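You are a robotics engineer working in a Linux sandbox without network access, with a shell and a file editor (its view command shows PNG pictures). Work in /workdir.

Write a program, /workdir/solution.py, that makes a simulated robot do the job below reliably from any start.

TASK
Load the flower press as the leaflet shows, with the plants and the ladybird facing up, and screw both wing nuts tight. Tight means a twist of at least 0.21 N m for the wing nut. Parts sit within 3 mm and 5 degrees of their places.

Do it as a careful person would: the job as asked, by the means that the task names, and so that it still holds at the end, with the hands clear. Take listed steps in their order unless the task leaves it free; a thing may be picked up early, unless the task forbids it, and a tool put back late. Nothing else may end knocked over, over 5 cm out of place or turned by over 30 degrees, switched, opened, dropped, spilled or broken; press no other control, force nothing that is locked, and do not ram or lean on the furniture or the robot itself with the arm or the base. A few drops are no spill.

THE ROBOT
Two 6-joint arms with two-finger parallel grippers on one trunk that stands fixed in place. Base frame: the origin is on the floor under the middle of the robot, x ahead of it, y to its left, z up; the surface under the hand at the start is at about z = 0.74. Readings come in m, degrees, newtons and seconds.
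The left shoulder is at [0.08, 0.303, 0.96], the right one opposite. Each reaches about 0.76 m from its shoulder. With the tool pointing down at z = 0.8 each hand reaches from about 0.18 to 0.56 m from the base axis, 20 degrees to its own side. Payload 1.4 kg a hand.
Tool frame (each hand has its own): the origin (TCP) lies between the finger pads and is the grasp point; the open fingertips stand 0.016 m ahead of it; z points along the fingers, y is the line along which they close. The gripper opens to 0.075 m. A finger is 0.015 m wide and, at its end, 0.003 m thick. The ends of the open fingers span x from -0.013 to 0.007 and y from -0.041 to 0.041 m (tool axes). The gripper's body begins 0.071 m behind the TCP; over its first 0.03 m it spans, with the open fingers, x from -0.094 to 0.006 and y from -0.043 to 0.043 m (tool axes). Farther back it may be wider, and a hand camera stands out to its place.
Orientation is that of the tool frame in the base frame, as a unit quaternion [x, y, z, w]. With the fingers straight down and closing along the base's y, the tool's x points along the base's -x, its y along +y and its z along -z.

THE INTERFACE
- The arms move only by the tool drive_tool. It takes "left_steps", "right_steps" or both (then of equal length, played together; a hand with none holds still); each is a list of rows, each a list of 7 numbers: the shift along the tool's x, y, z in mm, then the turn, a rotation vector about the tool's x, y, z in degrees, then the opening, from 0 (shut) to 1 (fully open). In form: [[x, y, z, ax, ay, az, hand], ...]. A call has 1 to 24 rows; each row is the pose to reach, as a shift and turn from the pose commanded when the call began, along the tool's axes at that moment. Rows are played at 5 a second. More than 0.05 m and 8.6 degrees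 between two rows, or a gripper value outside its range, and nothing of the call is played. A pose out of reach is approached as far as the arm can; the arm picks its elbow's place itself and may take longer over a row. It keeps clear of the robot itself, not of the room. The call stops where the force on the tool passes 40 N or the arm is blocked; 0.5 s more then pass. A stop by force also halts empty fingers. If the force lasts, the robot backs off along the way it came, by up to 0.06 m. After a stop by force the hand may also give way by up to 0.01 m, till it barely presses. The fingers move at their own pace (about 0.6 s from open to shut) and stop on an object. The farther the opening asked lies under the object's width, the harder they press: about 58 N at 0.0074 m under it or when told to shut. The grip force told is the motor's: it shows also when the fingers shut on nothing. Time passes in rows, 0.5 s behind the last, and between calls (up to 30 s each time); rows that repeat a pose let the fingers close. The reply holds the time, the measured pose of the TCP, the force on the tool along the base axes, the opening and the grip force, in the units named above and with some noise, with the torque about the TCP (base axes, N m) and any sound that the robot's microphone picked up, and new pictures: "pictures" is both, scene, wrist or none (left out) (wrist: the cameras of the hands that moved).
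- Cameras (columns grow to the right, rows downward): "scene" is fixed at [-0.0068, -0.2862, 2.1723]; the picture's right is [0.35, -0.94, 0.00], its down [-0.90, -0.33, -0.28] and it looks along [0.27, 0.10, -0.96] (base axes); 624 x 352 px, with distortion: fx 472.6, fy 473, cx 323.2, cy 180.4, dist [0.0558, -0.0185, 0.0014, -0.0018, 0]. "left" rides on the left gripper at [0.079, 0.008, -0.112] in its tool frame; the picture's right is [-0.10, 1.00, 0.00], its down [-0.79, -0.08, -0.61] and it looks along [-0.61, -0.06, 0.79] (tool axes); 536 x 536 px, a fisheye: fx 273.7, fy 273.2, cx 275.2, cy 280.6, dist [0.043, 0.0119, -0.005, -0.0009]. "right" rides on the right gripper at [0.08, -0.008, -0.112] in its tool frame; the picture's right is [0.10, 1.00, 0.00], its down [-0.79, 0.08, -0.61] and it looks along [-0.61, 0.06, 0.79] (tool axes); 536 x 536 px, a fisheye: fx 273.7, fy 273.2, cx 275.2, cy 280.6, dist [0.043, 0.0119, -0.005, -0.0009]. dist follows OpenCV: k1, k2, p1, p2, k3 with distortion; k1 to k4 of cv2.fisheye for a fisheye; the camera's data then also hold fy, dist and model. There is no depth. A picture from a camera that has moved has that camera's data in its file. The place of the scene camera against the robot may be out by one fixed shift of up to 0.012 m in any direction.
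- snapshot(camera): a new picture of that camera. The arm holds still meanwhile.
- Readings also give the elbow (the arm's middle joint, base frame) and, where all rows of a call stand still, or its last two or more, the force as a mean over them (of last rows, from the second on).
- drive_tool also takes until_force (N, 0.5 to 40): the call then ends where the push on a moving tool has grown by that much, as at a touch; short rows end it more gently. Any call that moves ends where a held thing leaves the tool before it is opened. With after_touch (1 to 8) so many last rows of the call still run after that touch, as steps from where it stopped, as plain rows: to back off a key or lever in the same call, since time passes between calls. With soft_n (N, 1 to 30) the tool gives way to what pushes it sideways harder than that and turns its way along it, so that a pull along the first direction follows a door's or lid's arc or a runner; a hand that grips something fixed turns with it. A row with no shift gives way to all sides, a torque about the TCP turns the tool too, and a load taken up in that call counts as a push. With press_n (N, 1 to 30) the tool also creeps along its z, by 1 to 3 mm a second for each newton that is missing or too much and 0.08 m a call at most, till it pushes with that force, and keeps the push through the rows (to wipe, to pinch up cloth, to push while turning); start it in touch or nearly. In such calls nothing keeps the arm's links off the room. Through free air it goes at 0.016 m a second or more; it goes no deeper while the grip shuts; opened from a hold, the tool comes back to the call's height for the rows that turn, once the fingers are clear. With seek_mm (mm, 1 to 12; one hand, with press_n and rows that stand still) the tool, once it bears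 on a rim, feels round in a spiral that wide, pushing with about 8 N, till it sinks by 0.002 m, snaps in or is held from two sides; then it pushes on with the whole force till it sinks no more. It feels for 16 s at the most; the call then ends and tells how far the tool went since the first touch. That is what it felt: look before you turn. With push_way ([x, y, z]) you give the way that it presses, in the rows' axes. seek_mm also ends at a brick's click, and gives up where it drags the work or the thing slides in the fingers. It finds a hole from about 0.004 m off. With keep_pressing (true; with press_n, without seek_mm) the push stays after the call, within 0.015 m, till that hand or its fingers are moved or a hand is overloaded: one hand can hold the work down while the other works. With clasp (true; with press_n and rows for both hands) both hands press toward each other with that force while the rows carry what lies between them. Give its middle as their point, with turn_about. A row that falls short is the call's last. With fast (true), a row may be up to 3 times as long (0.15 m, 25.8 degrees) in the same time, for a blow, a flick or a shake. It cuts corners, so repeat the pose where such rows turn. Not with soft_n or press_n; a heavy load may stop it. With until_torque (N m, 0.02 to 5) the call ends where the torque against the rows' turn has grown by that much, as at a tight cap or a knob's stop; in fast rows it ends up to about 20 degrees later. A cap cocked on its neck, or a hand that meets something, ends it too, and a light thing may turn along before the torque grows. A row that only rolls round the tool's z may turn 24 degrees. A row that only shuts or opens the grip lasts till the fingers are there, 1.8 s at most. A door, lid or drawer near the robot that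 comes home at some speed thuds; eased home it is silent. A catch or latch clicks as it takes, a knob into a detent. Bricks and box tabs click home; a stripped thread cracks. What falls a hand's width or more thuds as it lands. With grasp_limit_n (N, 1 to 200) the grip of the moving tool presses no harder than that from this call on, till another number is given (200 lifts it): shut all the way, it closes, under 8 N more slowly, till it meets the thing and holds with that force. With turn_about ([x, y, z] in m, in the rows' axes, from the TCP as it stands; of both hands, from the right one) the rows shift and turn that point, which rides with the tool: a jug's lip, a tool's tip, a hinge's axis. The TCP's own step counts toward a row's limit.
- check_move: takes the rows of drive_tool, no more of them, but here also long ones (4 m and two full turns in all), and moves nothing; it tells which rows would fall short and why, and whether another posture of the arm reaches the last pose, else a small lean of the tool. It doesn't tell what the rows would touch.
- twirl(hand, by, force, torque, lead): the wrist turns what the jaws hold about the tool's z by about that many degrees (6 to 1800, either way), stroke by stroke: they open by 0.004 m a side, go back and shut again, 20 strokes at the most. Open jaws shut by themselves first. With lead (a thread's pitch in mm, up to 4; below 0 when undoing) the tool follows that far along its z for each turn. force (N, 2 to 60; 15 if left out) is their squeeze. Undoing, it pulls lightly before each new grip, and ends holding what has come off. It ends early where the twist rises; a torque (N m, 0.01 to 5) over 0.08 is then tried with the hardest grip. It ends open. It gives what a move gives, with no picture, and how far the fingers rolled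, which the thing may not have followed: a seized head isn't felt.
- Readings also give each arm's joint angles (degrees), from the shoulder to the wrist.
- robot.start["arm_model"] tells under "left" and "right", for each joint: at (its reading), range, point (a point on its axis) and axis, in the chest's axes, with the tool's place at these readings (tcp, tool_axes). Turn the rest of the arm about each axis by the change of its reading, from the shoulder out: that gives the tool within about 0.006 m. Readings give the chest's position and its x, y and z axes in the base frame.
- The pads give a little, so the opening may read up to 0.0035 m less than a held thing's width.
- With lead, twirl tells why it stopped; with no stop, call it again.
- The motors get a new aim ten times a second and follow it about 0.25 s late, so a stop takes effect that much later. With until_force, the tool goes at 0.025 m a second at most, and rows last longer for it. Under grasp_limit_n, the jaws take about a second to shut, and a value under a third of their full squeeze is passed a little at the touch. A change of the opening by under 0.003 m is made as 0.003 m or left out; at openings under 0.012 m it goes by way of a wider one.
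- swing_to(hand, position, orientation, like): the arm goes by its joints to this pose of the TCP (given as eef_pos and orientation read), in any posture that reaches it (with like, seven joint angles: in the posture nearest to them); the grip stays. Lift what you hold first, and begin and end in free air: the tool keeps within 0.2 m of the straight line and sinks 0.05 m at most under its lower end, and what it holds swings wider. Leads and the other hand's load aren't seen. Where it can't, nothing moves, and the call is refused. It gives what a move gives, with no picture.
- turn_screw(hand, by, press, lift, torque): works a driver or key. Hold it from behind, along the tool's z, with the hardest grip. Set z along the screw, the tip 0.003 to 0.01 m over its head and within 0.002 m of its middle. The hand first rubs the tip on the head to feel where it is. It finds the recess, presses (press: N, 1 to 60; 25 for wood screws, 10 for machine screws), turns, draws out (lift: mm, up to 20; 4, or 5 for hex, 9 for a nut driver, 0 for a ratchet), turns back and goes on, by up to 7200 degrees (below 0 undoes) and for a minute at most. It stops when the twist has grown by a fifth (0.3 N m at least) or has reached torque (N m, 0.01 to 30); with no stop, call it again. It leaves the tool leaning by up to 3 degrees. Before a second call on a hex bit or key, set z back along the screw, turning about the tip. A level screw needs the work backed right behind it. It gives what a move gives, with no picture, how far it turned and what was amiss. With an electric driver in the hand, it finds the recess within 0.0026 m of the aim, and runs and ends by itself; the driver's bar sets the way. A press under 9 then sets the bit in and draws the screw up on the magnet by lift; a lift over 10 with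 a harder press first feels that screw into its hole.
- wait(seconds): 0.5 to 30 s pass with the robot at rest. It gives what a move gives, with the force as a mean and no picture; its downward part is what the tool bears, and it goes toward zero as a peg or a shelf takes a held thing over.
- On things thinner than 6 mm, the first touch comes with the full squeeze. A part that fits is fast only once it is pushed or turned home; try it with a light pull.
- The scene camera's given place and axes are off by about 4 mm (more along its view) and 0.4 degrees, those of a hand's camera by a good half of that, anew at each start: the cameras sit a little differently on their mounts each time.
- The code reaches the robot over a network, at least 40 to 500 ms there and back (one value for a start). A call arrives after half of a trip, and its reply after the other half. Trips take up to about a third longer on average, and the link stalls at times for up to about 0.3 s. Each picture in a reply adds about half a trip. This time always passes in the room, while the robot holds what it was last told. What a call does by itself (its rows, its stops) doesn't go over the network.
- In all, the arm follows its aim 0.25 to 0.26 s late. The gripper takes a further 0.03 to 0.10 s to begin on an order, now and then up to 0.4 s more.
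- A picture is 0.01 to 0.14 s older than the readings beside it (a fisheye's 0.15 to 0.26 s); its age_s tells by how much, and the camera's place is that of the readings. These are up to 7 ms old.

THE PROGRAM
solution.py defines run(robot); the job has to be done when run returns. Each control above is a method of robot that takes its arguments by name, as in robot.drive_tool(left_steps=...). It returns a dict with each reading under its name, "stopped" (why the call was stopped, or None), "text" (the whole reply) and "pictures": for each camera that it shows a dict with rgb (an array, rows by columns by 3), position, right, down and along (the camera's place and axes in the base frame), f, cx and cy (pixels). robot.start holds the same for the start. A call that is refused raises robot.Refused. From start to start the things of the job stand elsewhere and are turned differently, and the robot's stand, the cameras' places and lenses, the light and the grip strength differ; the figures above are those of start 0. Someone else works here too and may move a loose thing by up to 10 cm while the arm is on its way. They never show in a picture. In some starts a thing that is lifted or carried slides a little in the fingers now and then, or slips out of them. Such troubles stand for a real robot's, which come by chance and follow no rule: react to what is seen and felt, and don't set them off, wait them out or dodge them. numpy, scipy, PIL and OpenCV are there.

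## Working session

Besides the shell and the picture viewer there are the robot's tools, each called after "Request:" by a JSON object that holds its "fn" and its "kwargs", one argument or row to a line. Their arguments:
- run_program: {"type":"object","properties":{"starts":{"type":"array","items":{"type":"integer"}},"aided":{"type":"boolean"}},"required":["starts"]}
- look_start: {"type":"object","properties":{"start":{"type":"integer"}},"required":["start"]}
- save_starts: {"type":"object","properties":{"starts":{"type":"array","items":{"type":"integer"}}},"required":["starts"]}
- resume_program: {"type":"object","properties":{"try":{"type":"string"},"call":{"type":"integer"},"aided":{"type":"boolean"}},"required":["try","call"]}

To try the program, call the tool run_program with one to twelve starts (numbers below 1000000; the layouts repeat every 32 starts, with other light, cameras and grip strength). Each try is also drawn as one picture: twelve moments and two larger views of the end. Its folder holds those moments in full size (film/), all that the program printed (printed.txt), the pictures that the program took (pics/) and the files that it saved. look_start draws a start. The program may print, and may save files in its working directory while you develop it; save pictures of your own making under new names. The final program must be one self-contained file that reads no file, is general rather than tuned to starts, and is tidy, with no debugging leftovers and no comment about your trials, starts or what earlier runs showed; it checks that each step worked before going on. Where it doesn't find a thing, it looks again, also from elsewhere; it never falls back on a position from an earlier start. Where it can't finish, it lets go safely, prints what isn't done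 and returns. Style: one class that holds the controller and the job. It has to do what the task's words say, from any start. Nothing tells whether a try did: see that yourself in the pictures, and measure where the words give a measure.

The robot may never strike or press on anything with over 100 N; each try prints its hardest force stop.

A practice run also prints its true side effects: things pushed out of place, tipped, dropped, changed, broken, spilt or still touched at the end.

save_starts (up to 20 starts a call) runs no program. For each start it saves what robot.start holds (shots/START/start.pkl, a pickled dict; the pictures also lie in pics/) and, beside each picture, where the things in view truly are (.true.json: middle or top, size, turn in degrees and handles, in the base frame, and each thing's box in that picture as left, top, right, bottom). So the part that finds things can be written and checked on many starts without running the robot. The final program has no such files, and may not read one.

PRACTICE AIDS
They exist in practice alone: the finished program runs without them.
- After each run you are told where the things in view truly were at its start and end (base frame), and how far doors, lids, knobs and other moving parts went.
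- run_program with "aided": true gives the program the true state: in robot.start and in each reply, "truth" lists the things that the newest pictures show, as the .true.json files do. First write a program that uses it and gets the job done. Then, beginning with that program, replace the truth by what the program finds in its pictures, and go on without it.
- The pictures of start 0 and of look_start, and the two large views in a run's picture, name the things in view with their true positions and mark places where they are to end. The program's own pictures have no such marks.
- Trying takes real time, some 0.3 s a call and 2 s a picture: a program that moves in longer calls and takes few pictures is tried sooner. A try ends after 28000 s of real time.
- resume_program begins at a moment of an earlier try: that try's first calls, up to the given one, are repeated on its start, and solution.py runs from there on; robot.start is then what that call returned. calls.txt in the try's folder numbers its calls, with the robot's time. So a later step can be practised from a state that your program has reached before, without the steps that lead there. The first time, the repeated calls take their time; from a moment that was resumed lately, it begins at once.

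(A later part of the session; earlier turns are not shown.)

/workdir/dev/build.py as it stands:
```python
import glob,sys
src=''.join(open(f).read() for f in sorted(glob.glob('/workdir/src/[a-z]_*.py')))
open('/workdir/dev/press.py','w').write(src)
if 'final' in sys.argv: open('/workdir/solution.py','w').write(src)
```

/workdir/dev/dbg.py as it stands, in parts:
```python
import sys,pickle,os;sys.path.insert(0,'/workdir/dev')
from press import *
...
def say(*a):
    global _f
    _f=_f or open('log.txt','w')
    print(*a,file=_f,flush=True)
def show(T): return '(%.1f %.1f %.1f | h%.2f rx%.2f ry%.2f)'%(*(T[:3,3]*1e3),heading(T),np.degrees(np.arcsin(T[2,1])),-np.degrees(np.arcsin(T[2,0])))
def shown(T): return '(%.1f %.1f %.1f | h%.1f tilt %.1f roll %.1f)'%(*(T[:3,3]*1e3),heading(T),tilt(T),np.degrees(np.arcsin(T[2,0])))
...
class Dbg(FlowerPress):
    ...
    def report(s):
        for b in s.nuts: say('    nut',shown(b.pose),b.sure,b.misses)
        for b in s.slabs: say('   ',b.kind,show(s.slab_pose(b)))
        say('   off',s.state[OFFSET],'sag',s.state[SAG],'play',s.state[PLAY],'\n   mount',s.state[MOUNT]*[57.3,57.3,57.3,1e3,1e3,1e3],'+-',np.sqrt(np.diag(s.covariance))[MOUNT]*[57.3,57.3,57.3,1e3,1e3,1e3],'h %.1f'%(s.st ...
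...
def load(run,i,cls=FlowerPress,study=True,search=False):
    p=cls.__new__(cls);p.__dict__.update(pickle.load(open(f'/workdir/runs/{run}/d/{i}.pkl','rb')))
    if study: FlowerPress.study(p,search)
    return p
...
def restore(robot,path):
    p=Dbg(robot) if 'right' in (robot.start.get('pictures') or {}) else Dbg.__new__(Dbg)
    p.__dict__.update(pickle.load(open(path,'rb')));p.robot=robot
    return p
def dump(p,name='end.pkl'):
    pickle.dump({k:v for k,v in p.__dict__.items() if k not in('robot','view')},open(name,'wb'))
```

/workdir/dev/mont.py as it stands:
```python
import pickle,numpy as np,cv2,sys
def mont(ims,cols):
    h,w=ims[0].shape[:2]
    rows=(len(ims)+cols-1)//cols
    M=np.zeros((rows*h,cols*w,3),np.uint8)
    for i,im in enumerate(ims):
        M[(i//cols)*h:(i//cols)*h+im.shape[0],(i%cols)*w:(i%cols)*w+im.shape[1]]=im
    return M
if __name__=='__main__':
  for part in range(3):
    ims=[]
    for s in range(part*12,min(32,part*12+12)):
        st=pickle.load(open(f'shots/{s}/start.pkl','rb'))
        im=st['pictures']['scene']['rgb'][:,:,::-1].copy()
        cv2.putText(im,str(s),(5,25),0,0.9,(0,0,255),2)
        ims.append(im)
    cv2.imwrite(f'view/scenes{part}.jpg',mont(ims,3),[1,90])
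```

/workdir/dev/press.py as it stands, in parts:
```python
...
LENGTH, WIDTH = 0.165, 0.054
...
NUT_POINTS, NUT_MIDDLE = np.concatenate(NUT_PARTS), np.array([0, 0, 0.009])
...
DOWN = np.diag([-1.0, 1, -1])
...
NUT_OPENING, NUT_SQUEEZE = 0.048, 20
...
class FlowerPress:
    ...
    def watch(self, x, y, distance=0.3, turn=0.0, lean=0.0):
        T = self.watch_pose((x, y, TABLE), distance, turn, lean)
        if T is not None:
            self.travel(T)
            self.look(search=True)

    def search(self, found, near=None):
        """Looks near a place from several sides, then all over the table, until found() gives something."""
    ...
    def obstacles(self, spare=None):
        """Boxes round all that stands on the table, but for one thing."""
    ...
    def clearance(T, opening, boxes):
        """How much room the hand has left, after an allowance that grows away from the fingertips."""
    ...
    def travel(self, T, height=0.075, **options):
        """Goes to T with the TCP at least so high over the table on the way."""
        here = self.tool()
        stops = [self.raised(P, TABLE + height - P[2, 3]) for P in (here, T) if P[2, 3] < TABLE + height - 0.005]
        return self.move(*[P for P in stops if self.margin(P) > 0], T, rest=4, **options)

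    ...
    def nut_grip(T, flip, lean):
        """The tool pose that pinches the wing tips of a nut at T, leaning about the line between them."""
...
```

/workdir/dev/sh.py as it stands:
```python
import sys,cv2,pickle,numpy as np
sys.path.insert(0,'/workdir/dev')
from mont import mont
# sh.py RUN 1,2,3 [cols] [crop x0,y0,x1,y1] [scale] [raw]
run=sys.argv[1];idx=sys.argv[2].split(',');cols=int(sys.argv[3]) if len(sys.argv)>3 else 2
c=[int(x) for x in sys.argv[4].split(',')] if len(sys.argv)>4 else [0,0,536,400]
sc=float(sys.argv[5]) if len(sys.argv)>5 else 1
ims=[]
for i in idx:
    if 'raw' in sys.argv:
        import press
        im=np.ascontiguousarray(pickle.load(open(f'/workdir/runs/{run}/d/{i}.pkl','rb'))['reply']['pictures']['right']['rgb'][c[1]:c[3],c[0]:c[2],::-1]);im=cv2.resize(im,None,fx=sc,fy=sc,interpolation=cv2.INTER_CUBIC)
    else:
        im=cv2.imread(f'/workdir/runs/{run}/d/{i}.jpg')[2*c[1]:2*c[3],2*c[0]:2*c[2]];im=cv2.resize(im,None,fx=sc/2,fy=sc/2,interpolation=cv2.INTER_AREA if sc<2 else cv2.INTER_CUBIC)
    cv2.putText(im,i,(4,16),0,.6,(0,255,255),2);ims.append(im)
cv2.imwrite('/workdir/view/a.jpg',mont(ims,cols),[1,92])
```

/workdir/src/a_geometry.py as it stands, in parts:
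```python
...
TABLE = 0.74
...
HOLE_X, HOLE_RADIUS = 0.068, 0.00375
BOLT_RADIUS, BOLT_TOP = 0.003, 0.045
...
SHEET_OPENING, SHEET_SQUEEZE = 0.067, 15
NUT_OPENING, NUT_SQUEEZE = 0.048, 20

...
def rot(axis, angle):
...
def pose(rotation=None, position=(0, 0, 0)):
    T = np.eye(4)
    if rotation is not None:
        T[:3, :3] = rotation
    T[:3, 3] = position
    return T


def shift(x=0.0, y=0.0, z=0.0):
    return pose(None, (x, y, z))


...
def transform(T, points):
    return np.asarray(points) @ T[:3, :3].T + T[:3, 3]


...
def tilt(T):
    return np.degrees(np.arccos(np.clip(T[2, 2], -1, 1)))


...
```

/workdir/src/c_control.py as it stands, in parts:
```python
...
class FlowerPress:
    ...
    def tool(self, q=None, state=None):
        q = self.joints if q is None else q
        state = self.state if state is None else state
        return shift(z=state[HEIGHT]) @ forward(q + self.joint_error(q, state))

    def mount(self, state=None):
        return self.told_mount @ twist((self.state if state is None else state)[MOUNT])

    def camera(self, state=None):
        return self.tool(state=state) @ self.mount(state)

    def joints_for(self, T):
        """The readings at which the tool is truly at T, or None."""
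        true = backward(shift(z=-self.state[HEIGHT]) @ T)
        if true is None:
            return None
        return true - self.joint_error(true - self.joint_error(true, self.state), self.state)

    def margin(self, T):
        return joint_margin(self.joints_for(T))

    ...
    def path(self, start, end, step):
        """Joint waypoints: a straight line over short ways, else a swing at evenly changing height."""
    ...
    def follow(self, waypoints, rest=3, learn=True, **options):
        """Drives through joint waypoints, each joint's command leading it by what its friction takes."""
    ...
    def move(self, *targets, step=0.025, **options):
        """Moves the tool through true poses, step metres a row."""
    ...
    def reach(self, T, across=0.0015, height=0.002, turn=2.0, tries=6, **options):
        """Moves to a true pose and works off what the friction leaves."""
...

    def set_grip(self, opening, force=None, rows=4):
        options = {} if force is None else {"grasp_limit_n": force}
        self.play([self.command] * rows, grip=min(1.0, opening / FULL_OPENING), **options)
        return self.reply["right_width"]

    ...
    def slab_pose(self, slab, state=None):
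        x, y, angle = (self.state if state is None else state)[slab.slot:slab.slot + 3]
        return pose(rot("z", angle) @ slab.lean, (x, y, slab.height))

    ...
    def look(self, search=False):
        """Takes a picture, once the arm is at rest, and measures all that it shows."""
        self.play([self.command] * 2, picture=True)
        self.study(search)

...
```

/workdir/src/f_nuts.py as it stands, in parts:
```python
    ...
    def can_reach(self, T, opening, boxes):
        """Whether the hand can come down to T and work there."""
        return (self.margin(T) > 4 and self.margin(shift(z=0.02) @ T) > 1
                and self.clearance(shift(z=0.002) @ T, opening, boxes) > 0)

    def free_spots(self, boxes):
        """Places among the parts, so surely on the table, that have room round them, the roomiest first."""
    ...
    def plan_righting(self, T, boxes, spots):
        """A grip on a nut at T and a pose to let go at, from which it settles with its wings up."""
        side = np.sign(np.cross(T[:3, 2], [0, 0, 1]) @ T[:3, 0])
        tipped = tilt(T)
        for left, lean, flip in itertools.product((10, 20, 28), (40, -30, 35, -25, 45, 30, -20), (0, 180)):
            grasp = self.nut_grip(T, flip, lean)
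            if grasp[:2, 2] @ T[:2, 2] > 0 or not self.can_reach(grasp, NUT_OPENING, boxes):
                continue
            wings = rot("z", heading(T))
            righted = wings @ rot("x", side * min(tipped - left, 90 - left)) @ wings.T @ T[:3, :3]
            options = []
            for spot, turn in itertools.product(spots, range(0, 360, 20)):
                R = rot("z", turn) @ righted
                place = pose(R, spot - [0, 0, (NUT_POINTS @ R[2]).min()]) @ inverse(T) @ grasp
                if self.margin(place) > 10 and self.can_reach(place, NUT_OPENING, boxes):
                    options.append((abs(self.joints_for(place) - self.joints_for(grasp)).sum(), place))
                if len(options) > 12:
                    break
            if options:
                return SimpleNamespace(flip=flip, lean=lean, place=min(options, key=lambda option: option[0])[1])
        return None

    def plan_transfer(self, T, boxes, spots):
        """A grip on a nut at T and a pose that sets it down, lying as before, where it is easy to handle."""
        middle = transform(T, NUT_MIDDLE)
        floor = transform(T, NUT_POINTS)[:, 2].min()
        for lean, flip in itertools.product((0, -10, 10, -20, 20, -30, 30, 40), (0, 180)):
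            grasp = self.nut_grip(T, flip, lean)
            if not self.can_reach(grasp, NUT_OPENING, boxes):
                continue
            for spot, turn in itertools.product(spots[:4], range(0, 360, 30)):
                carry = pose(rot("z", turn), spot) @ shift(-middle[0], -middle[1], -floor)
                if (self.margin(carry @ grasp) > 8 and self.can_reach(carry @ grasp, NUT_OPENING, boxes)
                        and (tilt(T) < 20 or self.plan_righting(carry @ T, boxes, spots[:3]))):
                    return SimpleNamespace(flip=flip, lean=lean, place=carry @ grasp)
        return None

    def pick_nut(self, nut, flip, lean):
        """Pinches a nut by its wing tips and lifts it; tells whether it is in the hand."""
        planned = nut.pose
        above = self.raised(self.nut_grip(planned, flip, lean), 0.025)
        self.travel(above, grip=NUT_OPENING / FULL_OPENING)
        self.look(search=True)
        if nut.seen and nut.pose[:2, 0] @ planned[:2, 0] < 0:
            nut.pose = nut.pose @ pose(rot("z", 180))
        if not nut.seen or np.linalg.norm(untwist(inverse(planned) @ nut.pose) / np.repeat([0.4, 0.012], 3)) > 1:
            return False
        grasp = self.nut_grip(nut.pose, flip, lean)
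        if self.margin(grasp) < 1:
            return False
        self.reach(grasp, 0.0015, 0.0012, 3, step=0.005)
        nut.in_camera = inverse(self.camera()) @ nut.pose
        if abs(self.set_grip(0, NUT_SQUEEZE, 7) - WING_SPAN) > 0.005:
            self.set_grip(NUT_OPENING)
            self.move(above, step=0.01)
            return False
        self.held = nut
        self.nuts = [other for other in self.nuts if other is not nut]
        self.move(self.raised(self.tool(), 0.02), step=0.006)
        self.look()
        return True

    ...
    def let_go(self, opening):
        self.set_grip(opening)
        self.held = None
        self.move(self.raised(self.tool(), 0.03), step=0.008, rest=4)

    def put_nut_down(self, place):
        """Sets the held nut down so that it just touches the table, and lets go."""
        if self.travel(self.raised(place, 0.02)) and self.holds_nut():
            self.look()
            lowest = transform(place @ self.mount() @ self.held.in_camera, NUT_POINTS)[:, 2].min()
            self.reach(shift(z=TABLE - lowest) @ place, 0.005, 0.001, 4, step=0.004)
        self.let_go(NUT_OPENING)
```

```bash
cd /workdir && cat runs/019_start0/log.txt | cut -c1-150 | grep -v "off \[\|mount \[" | head -130
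```

```text
  call 194 t 477.1 tool (391.1 -299.8 937.2 | h0.12 rx0.13 ry-0.41) w 0.0745 0.0 F [0.8, -0.4, -2.3] 0.0  
  call 195 t 478.4 tool (391.1 -299.8 937.2 | h0.12 rx0.13 ry-0.41) w 0.0745 0.1 F [1.6, -0.4, -3.0] -0.06  
PIC 47 call 195 base:True(1.00,2)
  call 196 t 483.2 tool (423.4 -469.8 915.2 | h-57.47 rx0.00 ry-10.18) w 0.0745 0.1 F [-4.7, 2.5, -0.9] 0.02  
  call 197 t 484.4 tool (423.4 -469.8 915.2 | h-57.47 rx0.00 ry-10.18) w 0.0745 0.0 F [-5.1, 2.2, -0.9] 0.02  
PIC 48 call 197 base:None nut:True(0.83,75)
  call 198 t 489.2 tool (446.8 -302.5 923.3 | h-0.16 rx-0.07 ry-20.31) w 0.0745 0.1 F [3.9, 0.2, 0.1] -0.05  
  call 199 t 490.5 tool (446.8 -302.4 923.3 | h-0.09 rx-0.09 ry-20.31) w 0.0745 0.1 F [4.6, -0.6, 1.5] -0.07  
PIC 49 call 199 base:True(1.00,1) nut:True(0.81,66)
  call 200 t 494.2 tool (439.5 -106.5 915.5 | h59.08 rx-0.07 ry-10.16) w 0.0745 0.1 F [-5.9, -3.4, -1.0] -0.03  
  call 201 t 495.5 tool (439.5 -106.5 915.5 | h59.08 rx-0.06 ry-10.15) w 0.0745 0.0 F [-6.9, -2.8, -0.8] -0.05  
PIC 50 call 201 base:None nut:True(0.86,82)
  call 202 t 499.1 tool (358.2 -280.8 918.1 | h74.28 rx0.02 ry-0.18) w 0.0745 0.0 F [3.8, 1.7, 0.3] -0.08  
  call 203 t 500.3 tool (358.2 -280.8 918.1 | h74.28 rx0.02 ry-0.18) w 0.0745 0.1 F [4.5, 1.5, -0.8] -0.02  
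PIC 51 call 203 base:True(0.94,3)
  call 204 t 506.3 tool (361.8 -314.9 919.0 | h-61.73 rx0.41 ry-0.59) w 0.0745 0.0 F [2.8, -0.6, -0.2] -0.03  
  call 205 t 508.4 tool (362.1 -316.6 919.2 | h-73.74 rx0.75 ry-0.58) w 0.0745 0.2 F [4.4, 0.0, 0.0] 0.03  
  call 206 t 509.6 tool (362.1 -316.6 919.2 | h-73.74 rx0.75 ry-0.58) w 0.0745 0.0 F [3.9, 0.2, 0.2] 0.05  
PIC 52 call 206 base:True(1.00,3) nut:True(0.86,72)
  call 207 t 514.2 tool (309.9 -558.9 859.1 | h-46.29 rx-0.09 ry-0.23) w 0.0745 0.0 F [-2.4, 3.5, 0.0] 0.0  
  call 208 t 515.5 tool (309.9 -558.9 859.1 | h-46.29 rx-0.09 ry-0.23) w 0.0745 0.0 F [-2.5, 3.9, -0.2] -0.02  
PIC 53 call 208 base:None nut:True(0.82,83)
    nut (319.3 -601.3 746.4 | h2.4 tilt 89.7 roll -22.3) True 0
    nut (605.4 -137.8 746.4 | h-94.3 tilt 88.7 roll 4.9) True 0
    base (431.3 -284.5 740.0 | h-14.46 rx0.00 ry-0.00)
> plan_transfer 208   
< plan_transfer 208 {'flip': 180, 'lean': 0, 'place': '(400.0 -159.1 756.2 | h92.43 rx0.00 ry-0.00)'}
plan 180 0 (400.0 -159.1 756.2 | h-87.57 rx0.00 ry-0.00) 0.13901925086975098
> pick_nut 208 nut 180 0
  call 209 t 519.5 tool (319.4 -609.8 780.7 | h-87.67 rx0.10 ry-0.19) w 0.0475 0.0 F [-0.6, 0.6, 0.9] 0.06  
  call 210 t 520.7 tool (319.4 -609.8 780.7 | h-87.67 rx0.10 ry-0.19) w 0.0475 0.0 F [0.0, -0.1, 1.5] 0.01  
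PIC 54 call 210 base:None nut:True(0.99,87)
  call 211 t 523.6 tool (318.8 -611.5 757.7 | h-85.63 rx0.21 ry-0.49) w 0.0475 0.0 F [0.0, -0.2, 0.6] -0.03  
  call 212 t 525.2 tool (318.9 -611.8 757.8 | h-85.70 rx0.23 ry-0.57) w 0.0475 0.2 F [2.6, -3.4, 3.0] -0.02  
  call 213 t 526.9 tool (319.0 -611.7 757.8 | h-85.69 rx0.23 ry-0.57) w 0.0475 0.1 F [2.0, -4.5, 4.2] -0.01  
  call 214 t 528.6 tool (319.1 -611.4 757.5 | h-85.66 rx0.24 ry-0.66) w 0.0475 0.1 F [2.5, -4.3, 4.4] -0.02  
  call 215 t 530.3 tool (318.9 -611.5 757.6 | h-85.69 rx0.27 ry-0.61) w 0.0475 0.2 F [1.2, -1.7, 3.6] -0.03  
  call 216 t 531.9 tool (319.0 -611.5 757.5 | h-85.68 rx0.24 ry-0.66) w 0.0475 0.1 F [2.1, -3.6, 3.0] 0.02  
  call 217 t 533.6 tool (319.1 -611.5 757.6 | h-85.67 rx0.24 ry-0.67) w 0.0475 0.0 F [1.8, -3.1, 2.8] 0.0  
  call 218 t 537.1 tool (316.8 -611.4 757.1 | h-85.59 rx-0.42 ry-0.78) w 0.0311 17.4 F [0.6, -2.7, 2.9] -0.02  
  call 219 t 539.4 tool (315.7 -610.1 772.9 | h-85.56 rx-0.83 ry-0.20) w 0.0311 16.3 F [0.2, -0.6, -2.2] 0.0  
  call 220 t 540.6 tool (315.7 -610.1 772.9 | h-85.56 rx-0.83 ry-0.20) w 0.0311 16.3 F [0.3, -0.1, -2.3] -0.02  
   in tool (-9.3 0.9 -11.4 | h86.3 tilt 89.4 roll -20.7) world (315.7 -600.9 761.4 | h0.7 tilt 89.1 roll -21.5)
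PIC 55 call 220 base:None nut:True(0.93,87)
< pick_nut 220 True
> put_nut_down 220 
  call 221 t 546.8 tool (399.1 -159.6 774.9 | h-87.88 rx-0.69 ry0.08) w 0.01 0.0 F [-0.9, -1.2, 1.6] 0.01 stopped in row 23 (right hand): the held thi
  call 222 t 548.8 tool (399.4 -159.8 775.1 | h-87.93 rx-0.61 ry0.07) w 0.0483 0.1 F [0.0, 0.9, -0.1] 0.01  
  call 223 t 551.3 tool (400.2 -159.4 805.1 | h-87.94 rx-0.42 ry0.16) w 0.0483 0.1 F [0.3, 0.3, -1.2] 0.0  
< put_nut_down 223 None
  call 224 t 552.5 tool (400.2 -159.4 805.1 | h-87.94 rx-0.42 ry0.16) w 0.0483 0.0 F [0.7, 0.0, -2.3] -0.02  
PIC 56 call 224 base:None nut:True(0.95,77) nut:True(0.92,81)
    nut (609.5 -135.9 745.8 | h-87.9 tilt 88.1 roll -1.2) True 0
    nut (365.5 -148.0 749.1 | h-53.8 tilt 118.3 roll -1.6) True 0
    base (431.3 -284.5 740.0 | h-14.46 rx0.00 ry-0.00)
plan 0 -30 (343.2 -161.6 767.6 | h156.19 rx-0.00 ry40.00) 0.26030468940734863
> pick_nut 224 nut 0 -30
  call 225 t 559.0 tool (348.1 -162.8 817.0 | h34.40 rx0.49 ry-29.68) w 0.0483 0.0 F [4.0, 0.2, -0.5] -0.07  
  call 226 t 561.3 tool (347.3 -162.6 777.6 | h35.95 rx0.09 ry-29.66) w 0.0483 0.0 F [0.6, -0.5, 2.0] -0.03  
  call 227 t 562.5 tool (347.3 -162.6 777.6 | h35.95 rx0.09 ry-29.66) w 0.0483 0.2 F [-0.6, -0.7, 2.2] -0.07  
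PIC 57 call 227 base:True(0.74,6) nut:True(0.87,83)
  call 228 t 565.4 tool (344.6 -163.0 757.3 | h37.04 rx0.22 ry-28.95) w 0.0483 0.1 F [-3.3, -2.6, 12.6] -0.12  
  call 229 t 567.0 tool (344.7 -163.0 757.4 | h37.07 rx0.17 ry-28.98) w 0.0483 0.1 F [-4.5, -3.1, 13.5] -0.07  
  call 230 t 568.7 tool (344.7 -162.9 757.4 | h37.07 rx0.18 ry-28.98) w 0.0483 0.0 F [-5.0, -3.9, 13.9] -0.09  
  call 231 t 570.3 tool (344.6 -162.8 757.4 | h37.10 rx0.17 ry-28.98) w 0.0483 0.0 F [-5.2, -4.0, 15.0] -0.11  
  call 232 t 572.0 tool (344.9 -162.4 757.4 | h38.03 rx-0.14 ry-29.06) w 0.0483 0.1 F [-5.3, -6.5, 18.5] 0.1  
  call 233 t 573.7 tool (344.8 -162.2 757.5 | h37.95 rx-0.07 ry-29.08) w 0.0483 0.0 F [-7.5, -5.1, 19.8] 0.21  
  call 234 t 575.3 tool (344.8 -162.2 757.5 | h37.95 rx-0.07 ry-29.08) w 0.0483 0.0 F [-6.3, -4.7, 19.0] 0.23  
  call 235 t 580.6 tool (353.3 -156.7 756.8 | h37.67 rx-0.02 ry-31.26) w 0.0081 37.5 F [-4.0, -2.0, 10.8] -0.01  
  call 236 t 582.4 tool (361.3 -167.2 758.1 | h38.02 rx-3.03 ry-31.04) w 0.0478 0.1 F [-4.3, -6.9, 12.1] 0.12  
  call 237 t 584.5 tool (350.3 -163.4 780.2 | h35.84 rx-0.27 ry-30.33) w 0.0483 0.0 F [0.4, -0.7, -3.3] 0.01  
< pick_nut 237 False
    nut (609.5 -135.9 745.8 | h-87.9 tilt 88.1 roll -1.2) True 0
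    nut (364.7 -147.0 749.7 | h-52.2 tilt 119.5 roll -0.6) True 0
    base (431.2 -284.2 740.0 | h-14.50 rx0.00 ry-0.00)
plan 0 -30 (342.4 -162.3 767.8 | h137.83 rx0.00 ry40.00) 0.26804256439208984
> pick_nut 237 nut 0 -30
  call 238 t 587.4 tool (343.6 -162.0 775.8 | h37.81 rx0.20 ry-29.18) w 0.0483 0.0 F [-0.8, -2.5, 1.4] -0.04  
  call 239 t 588.7 tool (343.6 -161.9 775.8 | h37.82 rx0.20 ry-29.19) w 0.0483 0.1 F [-1.5, -1.2, 1.9] 0.0  
PIC 58 call 239 base:True(0.78,2) nut:True(0.95,80)
< pick_nut 239 False
    nut (609.5 -135.9 745.8 | h-87.9 tilt 88.1 roll -1.2) True 0
    nut (372.2 -133.4 746.4 | h-73.2 tilt 90.9 roll 16.7) True 0
    base (431.1 -284.2 740.0 | h-14.50 rx0.00 ry-0.00)
plan 0 -30 (379.8 -201.5 766.4 | h82.05 rx-0.00 ry38.08) 0.2572519779205322
> pick_nut 239 nut 0 -30
  call 240 t 594.9 tool (585.7 -131.5 779.8 | h2.57 rx0.24 ry-30.06) w 0.0483 0.1 F [0.2, 0.1, 1.1] 0.04  
  call 241 t 596.2 tool (585.8 -131.5 779.8 | h2.57 rx0.24 ry-30.06) w 0.0483 0.0 F [0.5, 0.5, 1.2] 0.06  
PIC 59 call 241 base:None nut:True(0.90,87)
  call 242 t 599.2 tool (583.3 -133.3 755.5 | h0.86 rx0.34 ry-30.32) w 0.0483 0.0 F [0.5, 1.0, 2.2] 0.07  
  call 243 t 600.9 tool (583.1 -133.8 755.0 | h0.82 rx0.38 ry-30.35) w 0.0483 0.1 F [2.5, 2.5, 2.8] -0.06  
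  call 244 t 602.6 tool (583.1 -133.9 754.9 | h0.81 rx0.39 ry-30.41) w 0.0483 0.1 F [3.7, 1.7, 3.3] -0.03  
  call 245 t 604.3 tool (583.0 -134.1 754.8 | h0.73 rx0.42 ry-30.40) w 0.0483 0.1 F [2.5, 4.3, 3.0] -0.03  
  call 246 t 605.9 tool (583.0 -134.7 754.7 | h0.71 rx0.41 ry-30.43) w 0.0481 0.1 F [3.9, 3.4, 3.5] -0.05  
  call 247 t 607.6 tool (582.9 -134.2 754.6 | h0.80 rx0.39 ry-30.41) w 0.0481 0.1 F [-0.8, 1.5, 3.0] -0.05  
  call 248 t 609.2 tool (582.9 -134.2 754.6 | h0.80 rx0.39 ry-30.43) w 0.0481 0.1 F [1.4, 1.9, 4.0] -0.03  
  call 249 t 612.5 tool (582.8 -135.4 754.6 | h0.83 rx0.11 ry-30.44) w 0.0319 17.0 F [2.6, 1.6, 0.6] 0.06  
  call 250 t 614.7 tool (581.5 -135.7 768.2 | h1.04 rx-0.09 ry-29.82) w 0.0319 17.0 F [0.9, 0.3, -2.5] 0.0  
  call 251 t 616.0 tool (581.5 -135.7 768.2 | h1.04 rx-0.09 ry-29.82) w 0.0319 17.5 F [-0.4, 0.6, -2.7] 0.03  
   in tool (14.6 -0.3 -20.4 | h-91.5 tilt 59.8 roll 0.2) world (604.4 -135.6 757.7 | h-90.4 tilt 89.6 roll -0.5)
PIC 60 call 251 base:None nut:True(0.96,76)
< pick_nut 251 True
> put_nut_down 251 
  call 252 t 621.8 tool (391.1 -196.1 812.4 | h71.68 rx-5.43 ry32.84) w 0.0319 16.9 F [0.3, -0.8, 1.5] -0.03  
  call 253 t 624.3 tool (379.5 -203.5 784.8 | h81.99 rx0.38 ry38.14) w 0.0319 17.0 F [0.3, -0.4, 2.4] -0.03  
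  call 254 t 625.5 tool (379.5 -203.5 784.8 | h81.99 rx0.38 ry38.14) w 0.0319 17.0 F [-0.5, -0.4, 1.2] -0.03  
   in tool (15.6 -0.4 -22.6 | h-92.8 tilt 60.6 roll 1.3) world (378.1 -206.5 758.1 | h-9.8 tilt 22.3 roll 2.1)
PIC 61 call 254 base:True(1.00,6) nut:True(0.93,80)
  call 255 t 628.3 tool (380.5 -201.3 769.3 | h81.29 rx-0.30 ry37.78) w 0.0319 17.3 F [-2.7, -2.8, 2.3] 0.01  
  call 256 t 630.2 tool (382.1 -200.7 768.9 | h81.06 rx-0.82 ry37.64) w 0.0478 0.1 F [-1.0, -1.1, 1.1] 0.01  
  call 257 t 632.6 tool (382.6 -200.2 796.9 | h80.99 rx-0.90 ry37.53) w 0.0478 0.0 F [2.8, 2.2, -2.8] -0.01  
< put_nut_down 257 None
  call 258 t 633.9 tool (382.6 -200.2 796.9 | h80.99 rx-0.90 ry37.53) w 0.0478 0.1 F [3.0, 2.2, -1.8] 0.02  
PIC 62 call 258 base:True(1.00,2) nut:True(0.97,67)
    nut (372.2 -133.4 746.4 | h-73.2 tilt 90.9 roll 16.7) True 0
    nut (380.5 -202.3 739.5 | h-7.5 tilt 2.0 roll -0.8) True 0
    base (431.3 -284.0 740.0 | h-14.56 rx0.00 ry-0.00)
    nut (372.2 -133.4 746.4 | h-73.2 tilt 90.9 roll 16.7) True 0
    nut (380.5 -202.3 739.5 | h-7.5 tilt 2.0 roll -0.8) True 0
    base (431.3 -284.0 740.0 | h-14.56 rx0.00 ry-0.00)
```

```bash
cd /workdir && cat > dev/t2.py <<'E'
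from dbg import *
p=load('019_start0',57,search=True)
for n in p.nuts:
    print(shown(n.pose),n.seen, transform(n.pose,NUT_POINTS)[:,2].min())
    for f in (0,180):
        g=p.nut_grip(n.pose,f,-30);print(show(g@pose(DOWN)),p.joints_for(g),p.clearance(g,.048,p.obstacles(n)))
print(p.joints,p.lag)
E
cd dev; python t2.py; cd ..; python dev/sh.py 019_start0 55,56,57,58,60,61 3 60,0,476,400 1.1
```

```text
(609.5 -135.9 745.8 | h-87.9 tilt 88.1 roll -1.2) None 0.7389472735763463
(586.6 -136.7 753.4 | h2.05 rx0.00 ry-30.00) [ 19.31  59.49  69.82  23.79  99.59  17.40] -0.001417724652586549
(605.8 -136.1 753.4 | h-177.95 rx0.00 ry-30.00) None -0.001417724652586549
(364.7 -147.0 749.7 | h-52.2 tilt 119.5 roll -0.6) True 0.7395382820523456
(347.1 -160.6 754.3 | h37.83 rx0.00 ry-30.00) [ 24.72  22.63 142.14 -11.14  84.42  -9.06] -0.0005671476474217725
(364.0 -147.4 754.3 | h-142.17 rx0.00 ry-30.00) [  28.71   49.46   90.43   73.33   96.32  174.43] -0.0005671476474217725
[ 24.53  17.14 141.17  -4.24  85.28  -7.53] [[-0.24 -1.36 -0.78 -0.48 -0.63 -0.40]
 [ 0.24  1.13  0.35  0.38  0.73  0.48]]
```

View /workdir/view/a.jpg

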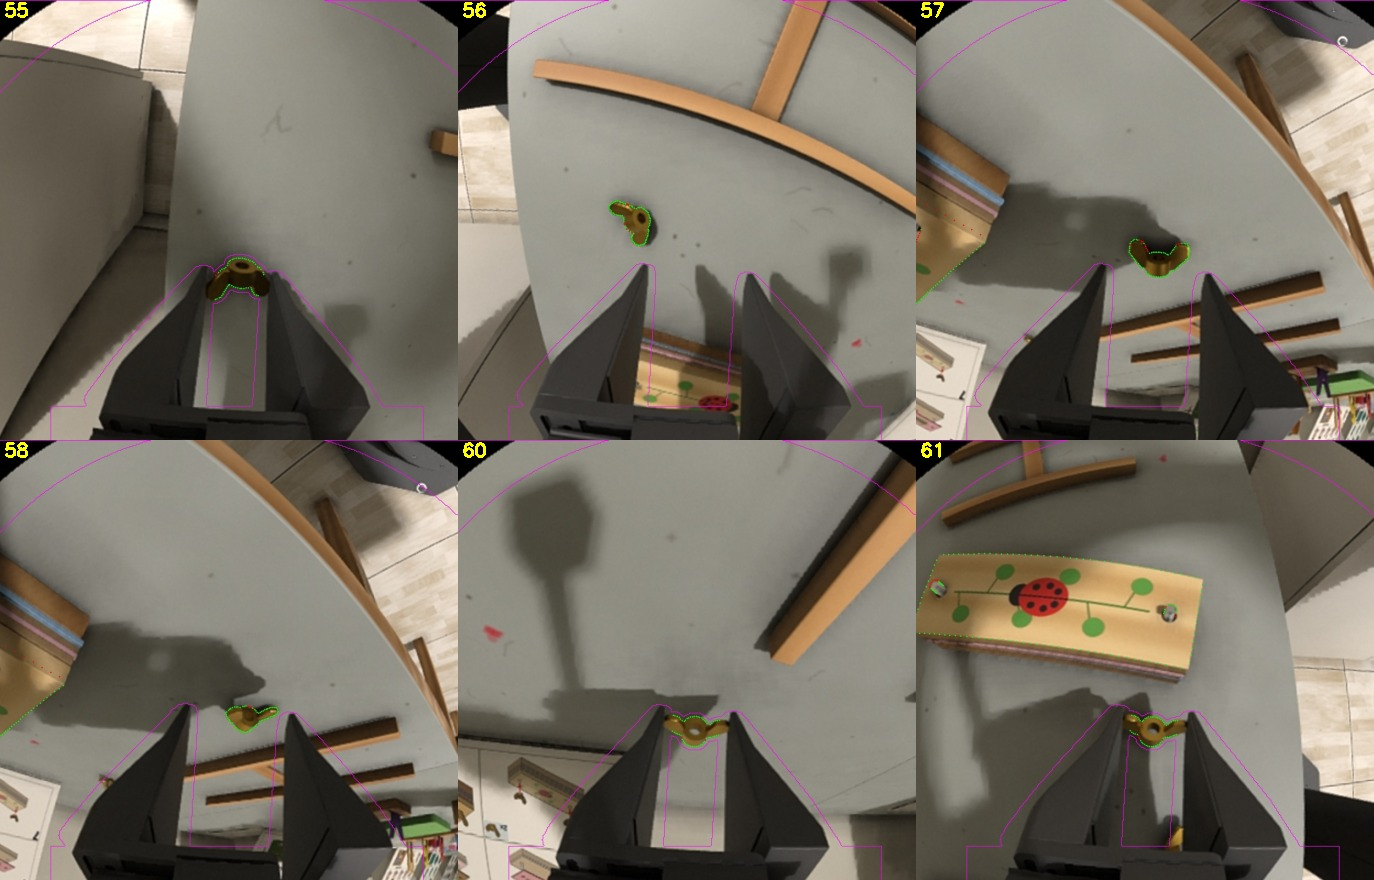

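```bash
cd /workdir && python - <<'E'
s=open('src/f_nuts.py').read()
s=s.replace("(40, -30, 35, -25, 45, 30, -20)","(-40, 30, -35, 25, -45, -30, 20, -25)")
s=s.replace("(0, -10, 10, -20, 20, -30, 30, 40)","(0, -10, 10, -20, 20, -30, 30, -40)")
s=s.replace('''        self.reach(grasp, 0.0015, 0.0012, 3, step=0.005)
''','''        self.lower_onto(grasp)
''')
s=s.replace('''            self.reach(shift(z=TABLE - lowest) @ place, 0.005, 0.001, 4, step=0.004)
''','''            self.lower_onto(shift(z=TABLE - lowest) @ place, 0.005)
''')
open('src/f_nuts.py','w').write(s)
s=open('src/c_control.py').read()
s=s.replace('''    def set_grip(self''','''    def lower_onto(self, T, across=0.0015):
        """Lines up just over T and comes down to it, or as far as the table lets the hand, without pressing."""
        self.reach(shift(z=0.005) @ T, across, 0.002, 3, step=0.005)
        for _ in range(3):
            before = self.tool()[2, 3]
            self.move(T, step=0.002, learn=False)
            if self.tool()[2, 3] < T[2, 3] + 0.0007:
                return
            if self.tool()[2, 3] > before - 0.0003:
                break
        self.follow([self.joints], rest=1)

    def set_grip(self''')
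open('src/c_control.py','w').write(s)
E
sed -i 's/NUT_OPENING, NUT_SQUEEZE = 0.048, 20/NUT_OPENING, NUT_SQUEEZE = 0.048, 40/' src/a_geometry.py
python dev/build.py
cat > solution.py <<'E'
import sys;sys.path.insert(0,'/workdir/dev')
from dbg import *
import traceback,time
def run(robot):
    p=restore(robot,'/workdir/runs/019_start0/end.pkl')
    p.verbose=True
    try:
        nut=min(p.nuts,key=lambda n:tilt(n.pose))
        flip=max((0,180),key=lambda f:p.margin(p.nut_grip(nut.pose,f,0)))
        assert p.pick_nut(nut,flip,0)
        def bolt(): return transform(p.slab_pose(p.base),[-HOLE_X,0,BOLT_TOP])
        def target(h,yaw):
            held=p.mount()@nut.in_camera
            R=rot('z',yaw)@DOWN
            return pose(R,bolt()+[0,0,h]-R@held[:3,3])
        yaw=6+85
        say('bolt',bolt()*1e3,p.joints_for(target(0,yaw)))
        p.travel(target(.016,yaw));p.look()
        p.reach(target(.012,yaw),.001,.002,2,step=.004);p.look()
        p.reach(target(.003,yaw),.0005,.002,2,step=.003);p.look()
        dump(p,'mid.pkl')
        for h in (.001,-.001,-.003,-.005):
            p.move(target(h,yaw),step=.001,learn=False);say('nut-bolt',((p.camera()@nut.in_camera)[:3,3]-bolt())*1e3)
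        p.look();say('nut-bolt',((p.camera()@nut.in_camera)[:3,3]-bolt())*1e3)
        say(p.reply['text'])
    except Exception:
        say(traceback.format_exc());print(traceback.format_exc()[-300:])
    p.report();dump(p);print(p.stack,p.calls,p.n)
E
```

```text
(no output)
```

Request:
{"fn": "resume_program", "kwargs": {
  "try": "019_start0",
  "call": 258
}}

```text
start 0: the program ran to its end; ended at 641 s after 2 calls; force stops 1, the hardest at 49 N; side effects: none; picture: runs/020_start0/film.png
truly, at the start (base frame, m): flower press base middle [0.423, -0.284, 0.762], turned 166.0 degrees; daisy blotter middle [0.424, -0.038, 0.753], turned -100.0 degrees; corrugated card middle [0.411, -0.466, 0.754], turned -79.0 degrees; fern blotter middle [0.5, -0.449, 0.753], turned -79.0 degrees; corrugated card middle [0.335, -0.022, 0.754], turned -100.0 degrees; ladybird board middle [0.512, -0.054, 0.756], turned -100.0 degrees; wing nut middle [0.588, -0.135, 0.747], turned -91.0 degrees; wing nut middle [0.302, -0.557, 0.747], turned -14.0 degrees; stubby screwdriver middle [0.283, 0.271, 0.792], turned 86.0 degrees; cross screw middle [0.283, 0.33, 0.752], turned 110.0 degrees; cross screw middle [0.283, 0.37, 0.752], turned 90.0 degrees; fittings stand middle [0.283, 0.379, 0.758], turned -90.0 degrees; name plate middle [0.283, 0.475, 0.762], turned -90.0 degrees; dinosaur stand middle [0.414, 0.42, 0.748], turned -90.0 degrees; orange rib middle [0.428, 0.185, 0.793], turned 0.0 degrees; tail spike piece middle [0.382, 0.185, 0.768], turned 0.0 degrees
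truly, at the end (base frame, m): flower press base middle [0.424, -0.283, 0.762], turned 166.0 degrees; daisy blotter middle [0.423, -0.283, 0.755], turned 165.0 degrees; corrugated card middle [0.425, -0.283, 0.759], turned 165.0 degrees; fern blotter middle [0.424, -0.283, 0.762], turned 166.0 degrees; corrugated card middle [0.423, -0.283, 0.766], turned 166.0 degrees; ladybird board middle [0.424, -0.283, 0.772], turned 166.0 degrees; wing nut middle [0.588, -0.135, 0.747], turned -91.0 degrees; wing nut middle [0.386, -0.165, 0.746], turned -5.0 degrees; stubby screwdriver middle [0.283, 0.271, 0.792], turned 86.0 degrees; drying rest middle [0.424, -0.038, 0.746], turned -100.0 degrees; cross screw middle [0.283, 0.33, 0.752], turned 110.0 degrees; cross screw middle [0.283, 0.37, 0.752], turned 90.0 degrees; fittings stand middle [0.283, 0.379, 0.758], turned -90.0 degrees; name plate middle [0.283, 0.475, 0.762], turned -90.0 degrees; dinosaur stand middle [0.414, 0.42, 0.748], turned -90.0 degrees; orange rib middle [0.428, 0.185, 0.793], turned 0.0 degrees
Traceback (most recent call last):
  File "solution.py", line 10, in run
    assert p.pick_nut(nut,flip,0)
           ~~~~~~~~~~^^^^^^^^^^^^
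AssertionError

['daisy', 'card', 'fern', 'card', 'ladybird'] 260 63
```

```bash
cd /workdir && cat runs/020_start0/log.txt | cut -c1-170 | grep -v "off \[\|mount \[" | head -130; python dev/sh.py 020_start0 64,65,66,67,68 3 160,100,400,330 2
```

```text
> pick_nut 258 nut 0 0
  call 259 t 639.6 tool (379.2 -206.5 797.3 | h82.15 rx-0.81 ry-0.24) w 0.0481 0.0 F [0.0, 0.0, 0.9] 0.01  
  call 260 t 640.9 tool (379.2 -206.5 797.3 | h82.15 rx-0.82 ry-0.24) w 0.0481 0.1 F [0.8, 0.0, 0.2] -0.05  
PIC 63 call 260 base:True(1.00,2) nut:True(0.78,80) nut:True(0.90,71)
< pick_nut 260 False
Traceback (most recent call last):
  File "solution.py", line 10, in run
    assert p.pick_nut(nut,flip,0)
           ~~~~~~~~~~^^^^^^^^^^^^
AssertionError

    nut (372.2 -133.4 746.4 | h-73.2 tilt 90.9 roll 16.7) True 0
    nut (380.5 -202.3 739.5 | h-7.5 tilt 2.0 roll -0.8) True 1
    nut (394.6 -157.4 749.5 | h-4.4 tilt 120.2 roll 0.6) False 0
    nut (605.3 -136.2 746.2 | h-95.0 tilt 87.8 roll 2.8) False 0
    base (431.4 -284.1 740.0 | h-14.54 rx0.00 ry-0.00)[ WARN:0@0.019] global loadsave.cpp:275 findDecoder imread_('/workdir/runs/020_start0/d/64.jpg'): can't open/read file: check file path/integrity
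Traceback (most recent call last):
  File "/workdir/dev/sh.py", line 14, in <module>
    im=cv2.imread(f'/workdir/runs/{run}/d/{i}.jpg')[2*c[1]:2*c[3],2*c[0]:2*c[2]];im=cv2.resize(im,None,fx=sc/2,fy=sc/2,interpolation=cv2.INTER_AREA if sc<2 else cv2.INTER_CUBIC)
       ~~~~~~~~~~~~~~~~~~~~~~~~~~~~~~~~~~~~~~~~~~~~^^^^^^^^^^^^^^^^^^^^^^^^^^^^^
TypeError: 'NoneType' object is not subscriptable
```

View /workdir/view/a.jpg

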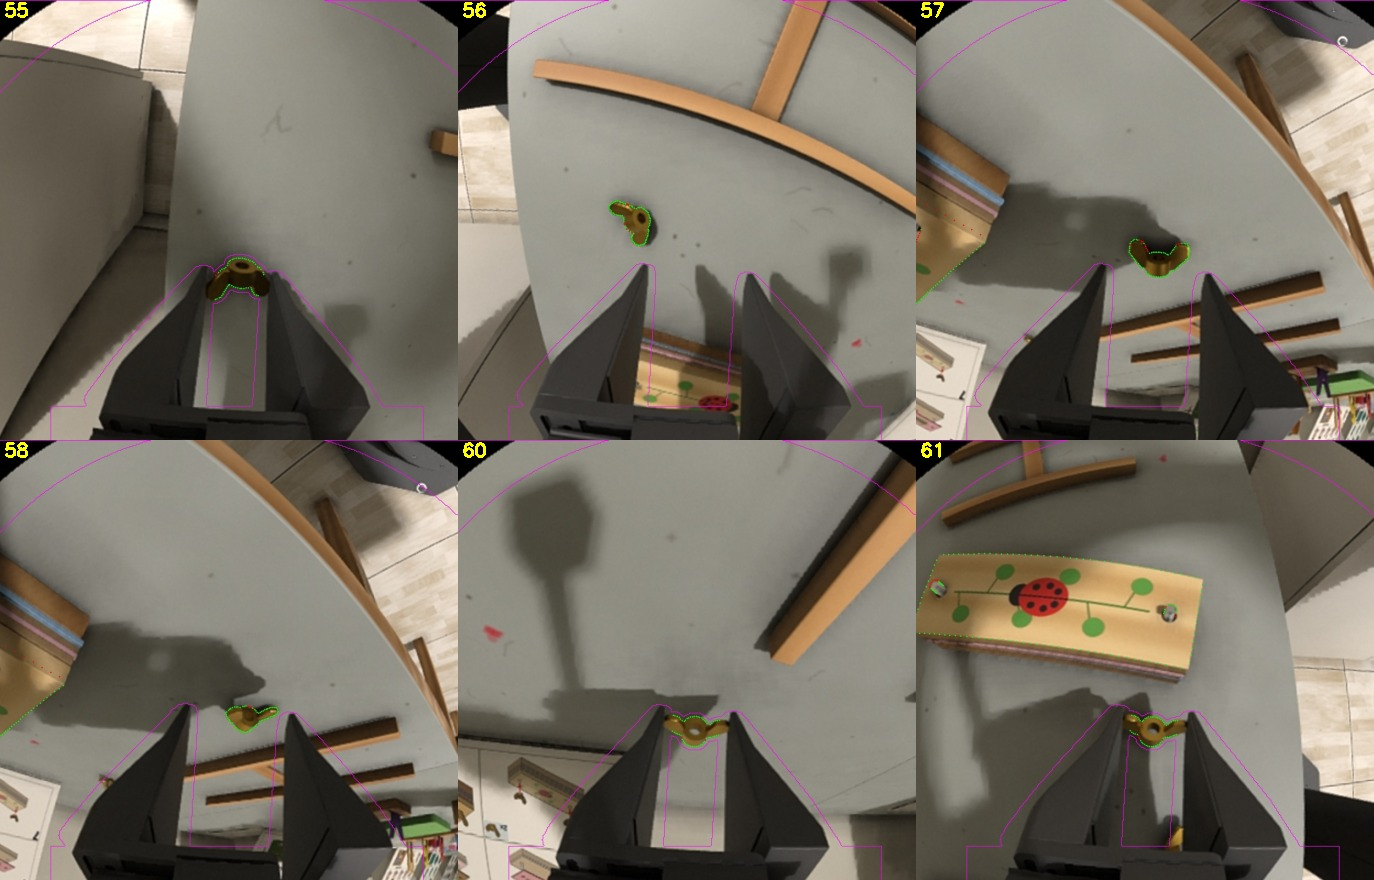

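```bash
cd /workdir && cat >> src/f_nuts.py <<'E'

    def take_nut(self):
        """Gets a nut into the hand with its wings up, first standing it up on the table if it lies."""
        near = None
        for _ in range(20):
            nuts = self.search(lambda: [nut for nut in self.nuts if nut.sure and not nut.misses], near)
            if not nuts:
                raise RuntimeError("a wing nut can't be found")
            here = self.tool()[:3, 3]
            nut = min(nuts, key=lambda nut: 10 * (tilt(nut.pose) > 20) + np.linalg.norm(nut.pose[:3, 3] - here))
            boxes, upright, near = self.obstacles(nut), tilt(nut.pose) < 20, nut.pose[:2, 3]
            grasps = {flip: self.nut_grip(nut.pose, flip, 0) for flip in (0, 180)}
            flips = [flip for flip in grasps if upright and self.can_reach(grasps[flip], NUT_OPENING, boxes)]
            if flips:
                if self.pick_nut(nut, max(flips, key=lambda flip: self.margin(grasps[flip])), 0):
                    return nut
                continue
            spots = self.free_spots(boxes)
            plan = not upright and self.plan_righting(nut.pose, boxes, spots) or self.plan_transfer(nut.pose, boxes, spots)
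            if not plan:
                raise RuntimeError("a wing nut can't be got at")
            if self.pick_nut(nut, plan.flip, plan.lean):
                self.put_nut_down(plan.place)
                near = self.tool()[:2, 3]
                self.look(search=True)
        raise RuntimeError("a wing nut couldn't be stood up")
E
python dev/build.py
cat > solution.py <<'E'
import sys;sys.path.insert(0,'/workdir/dev')
from dbg import *
import traceback,time
def run(robot):
    p=restore(robot,'/workdir/runs/018_start0/end.pkl')
    p.verbose=True
    p.footprints=[transform(T,[x*LENGTH/2,y*WIDTH/2,0])[:2] for T in p.rests for x in(-1,1) for y in(-1,1)]
    try:
        p.watch(.55,-.14,.25)
        p.watch(.6,-.14,.19)
        nut=p.take_nut()
        def bolt(): return transform(p.slab_pose(p.base),[-HOLE_X,0,BOLT_TOP])
        def target(h,yaw):
            held=p.mount()@nut.in_camera
            R=rot('z',yaw)@DOWN
            return pose(R,bolt()+[0,0,h]-R@held[:3,3])
        yaw=6+85
        say('bolt',bolt()*1e3,p.joints_for(target(0,yaw)))
        p.travel(target(.016,yaw));p.look()
        p.reach(target(.012,yaw),.001,.002,2,step=.004);p.look()
        p.reach(target(.003,yaw),.0005,.002,2,step=.003);p.look()
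        dump(p,'mid.pkl')
        for h in (.001,-.001,-.003,-.005):
            p.move(target(h,yaw),step=.001,learn=False);say('nut-bolt',((p.camera()@nut.in_camera)[:3,3]-bolt())*1e3)
        p.look();say('nut-bolt',((p.camera()@nut.in_camera)[:3,3]-bolt())*1e3)
        say(p.reply['text'])
        for k in range(3):
            p.move(*[target(-.003,yaw-60*k-a) for a in range(10,61,10)],learn=False);say('nut-bolt',((p.camera()@nut.in_camera)[:3,3]-bolt())*1e3)
            p.look()
        p.let_go(.044);p.look()
    except Exception:
        say(traceback.format_exc());print(traceback.format_exc()[-300:])
    p.report();dump(p);print(p.stack,p.calls,p.n)
E
```

```text
(no output)
```

Request:
{"fn": "resume_program", "kwargs": {
  "try": "018_start0",
  "call": 193
}}

```text
start 0: the program ran to its end; ended at 717 s after 86 calls; force stops 0; side effects: none; picture: runs/021_start0/film.png
truly, at the start (base frame, m): flower press base middle [0.423, -0.284, 0.762], turned 166.0 degrees; daisy blotter middle [0.424, -0.038, 0.753], turned -100.0 degrees; corrugated card middle [0.411, -0.466, 0.754], turned -79.0 degrees; fern blotter middle [0.5, -0.449, 0.753], turned -79.0 degrees; corrugated card middle [0.335, -0.022, 0.754], turned -100.0 degrees; ladybird board middle [0.512, -0.054, 0.756], turned -100.0 degrees; wing nut middle [0.588, -0.135, 0.747], turned -91.0 degrees; wing nut middle [0.302, -0.557, 0.747], turned -14.0 degrees; stubby screwdriver middle [0.283, 0.271, 0.792], turned 86.0 degrees; cross screw middle [0.283, 0.33, 0.752], turned 110.0 degrees; cross screw middle [0.283, 0.37, 0.752], turned 90.0 degrees; fittings stand middle [0.283, 0.379, 0.758], turned -90.0 degrees; name plate middle [0.283, 0.475, 0.762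], turned -90.0 degrees; dinosaur stand middle [0.414, 0.42, 0.748], turned -90.0 degrees; orange rib middle [0.428, 0.185, 0.793], turned 0.0 degrees; tail spike piece middle [0.382, 0.185, 0.768], turned 0.0 degrees
truly, at the end (base frame, m): flower press base middle [0.424, -0.283, 0.762], turned 166.0 degrees; daisy blotter middle [0.423, -0.283, 0.755], turned 165.0 degrees; corrugated card middle [0.425, -0.283, 0.759], turned 165.0 degrees; fern blotter middle [0.424, -0.283, 0.762], turned 166.0 degrees; corrugated card middle [0.423, -0.283, 0.766], turned 166.0 degrees; ladybird board middle [0.424, -0.283, 0.772], turned 166.0 degrees; wing nut middle [0.588, -0.135, 0.747], turned -91.0 degrees; wing nut middle [0.311, -0.608, 0.746], turned 5.0 degrees; stubby screwdriver middle [0.283, 0.271, 0.792], turned 86.0 degrees; drying rest middle [0.424, -0.038, 0.746], turned -100.0 degrees; cross screw middle [0.283, 0.33, 0.752], turned 110.0 degrees; cross screw middle [0.283, 0.37, 0.752], turned 90.0 degrees; fittings stand middle [0.283, 0.379, 0.758], turned -90.0 degrees; name plate middle [0.283, 0.475, 0.762], turned -90.0 degrees; dinosaur stand middle [0.414, 0.42, 0.748], turned -90.0 degrees; orange rib middle [0.428, 0.185, 0.793], turned 0.0 degrees
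Traceback (most recent call last):
  File "solution.py", line 11, in run
    nut=p.take_nut()
  File "/workdir/dev/press.py", line 1477, in take_nut
    raise RuntimeError("a wing nut couldn't be stood up")
RuntimeError: a wing nut couldn't be stood up

['daisy', 'card', 'fern', 'card', 'ladybird'] 279 89
```

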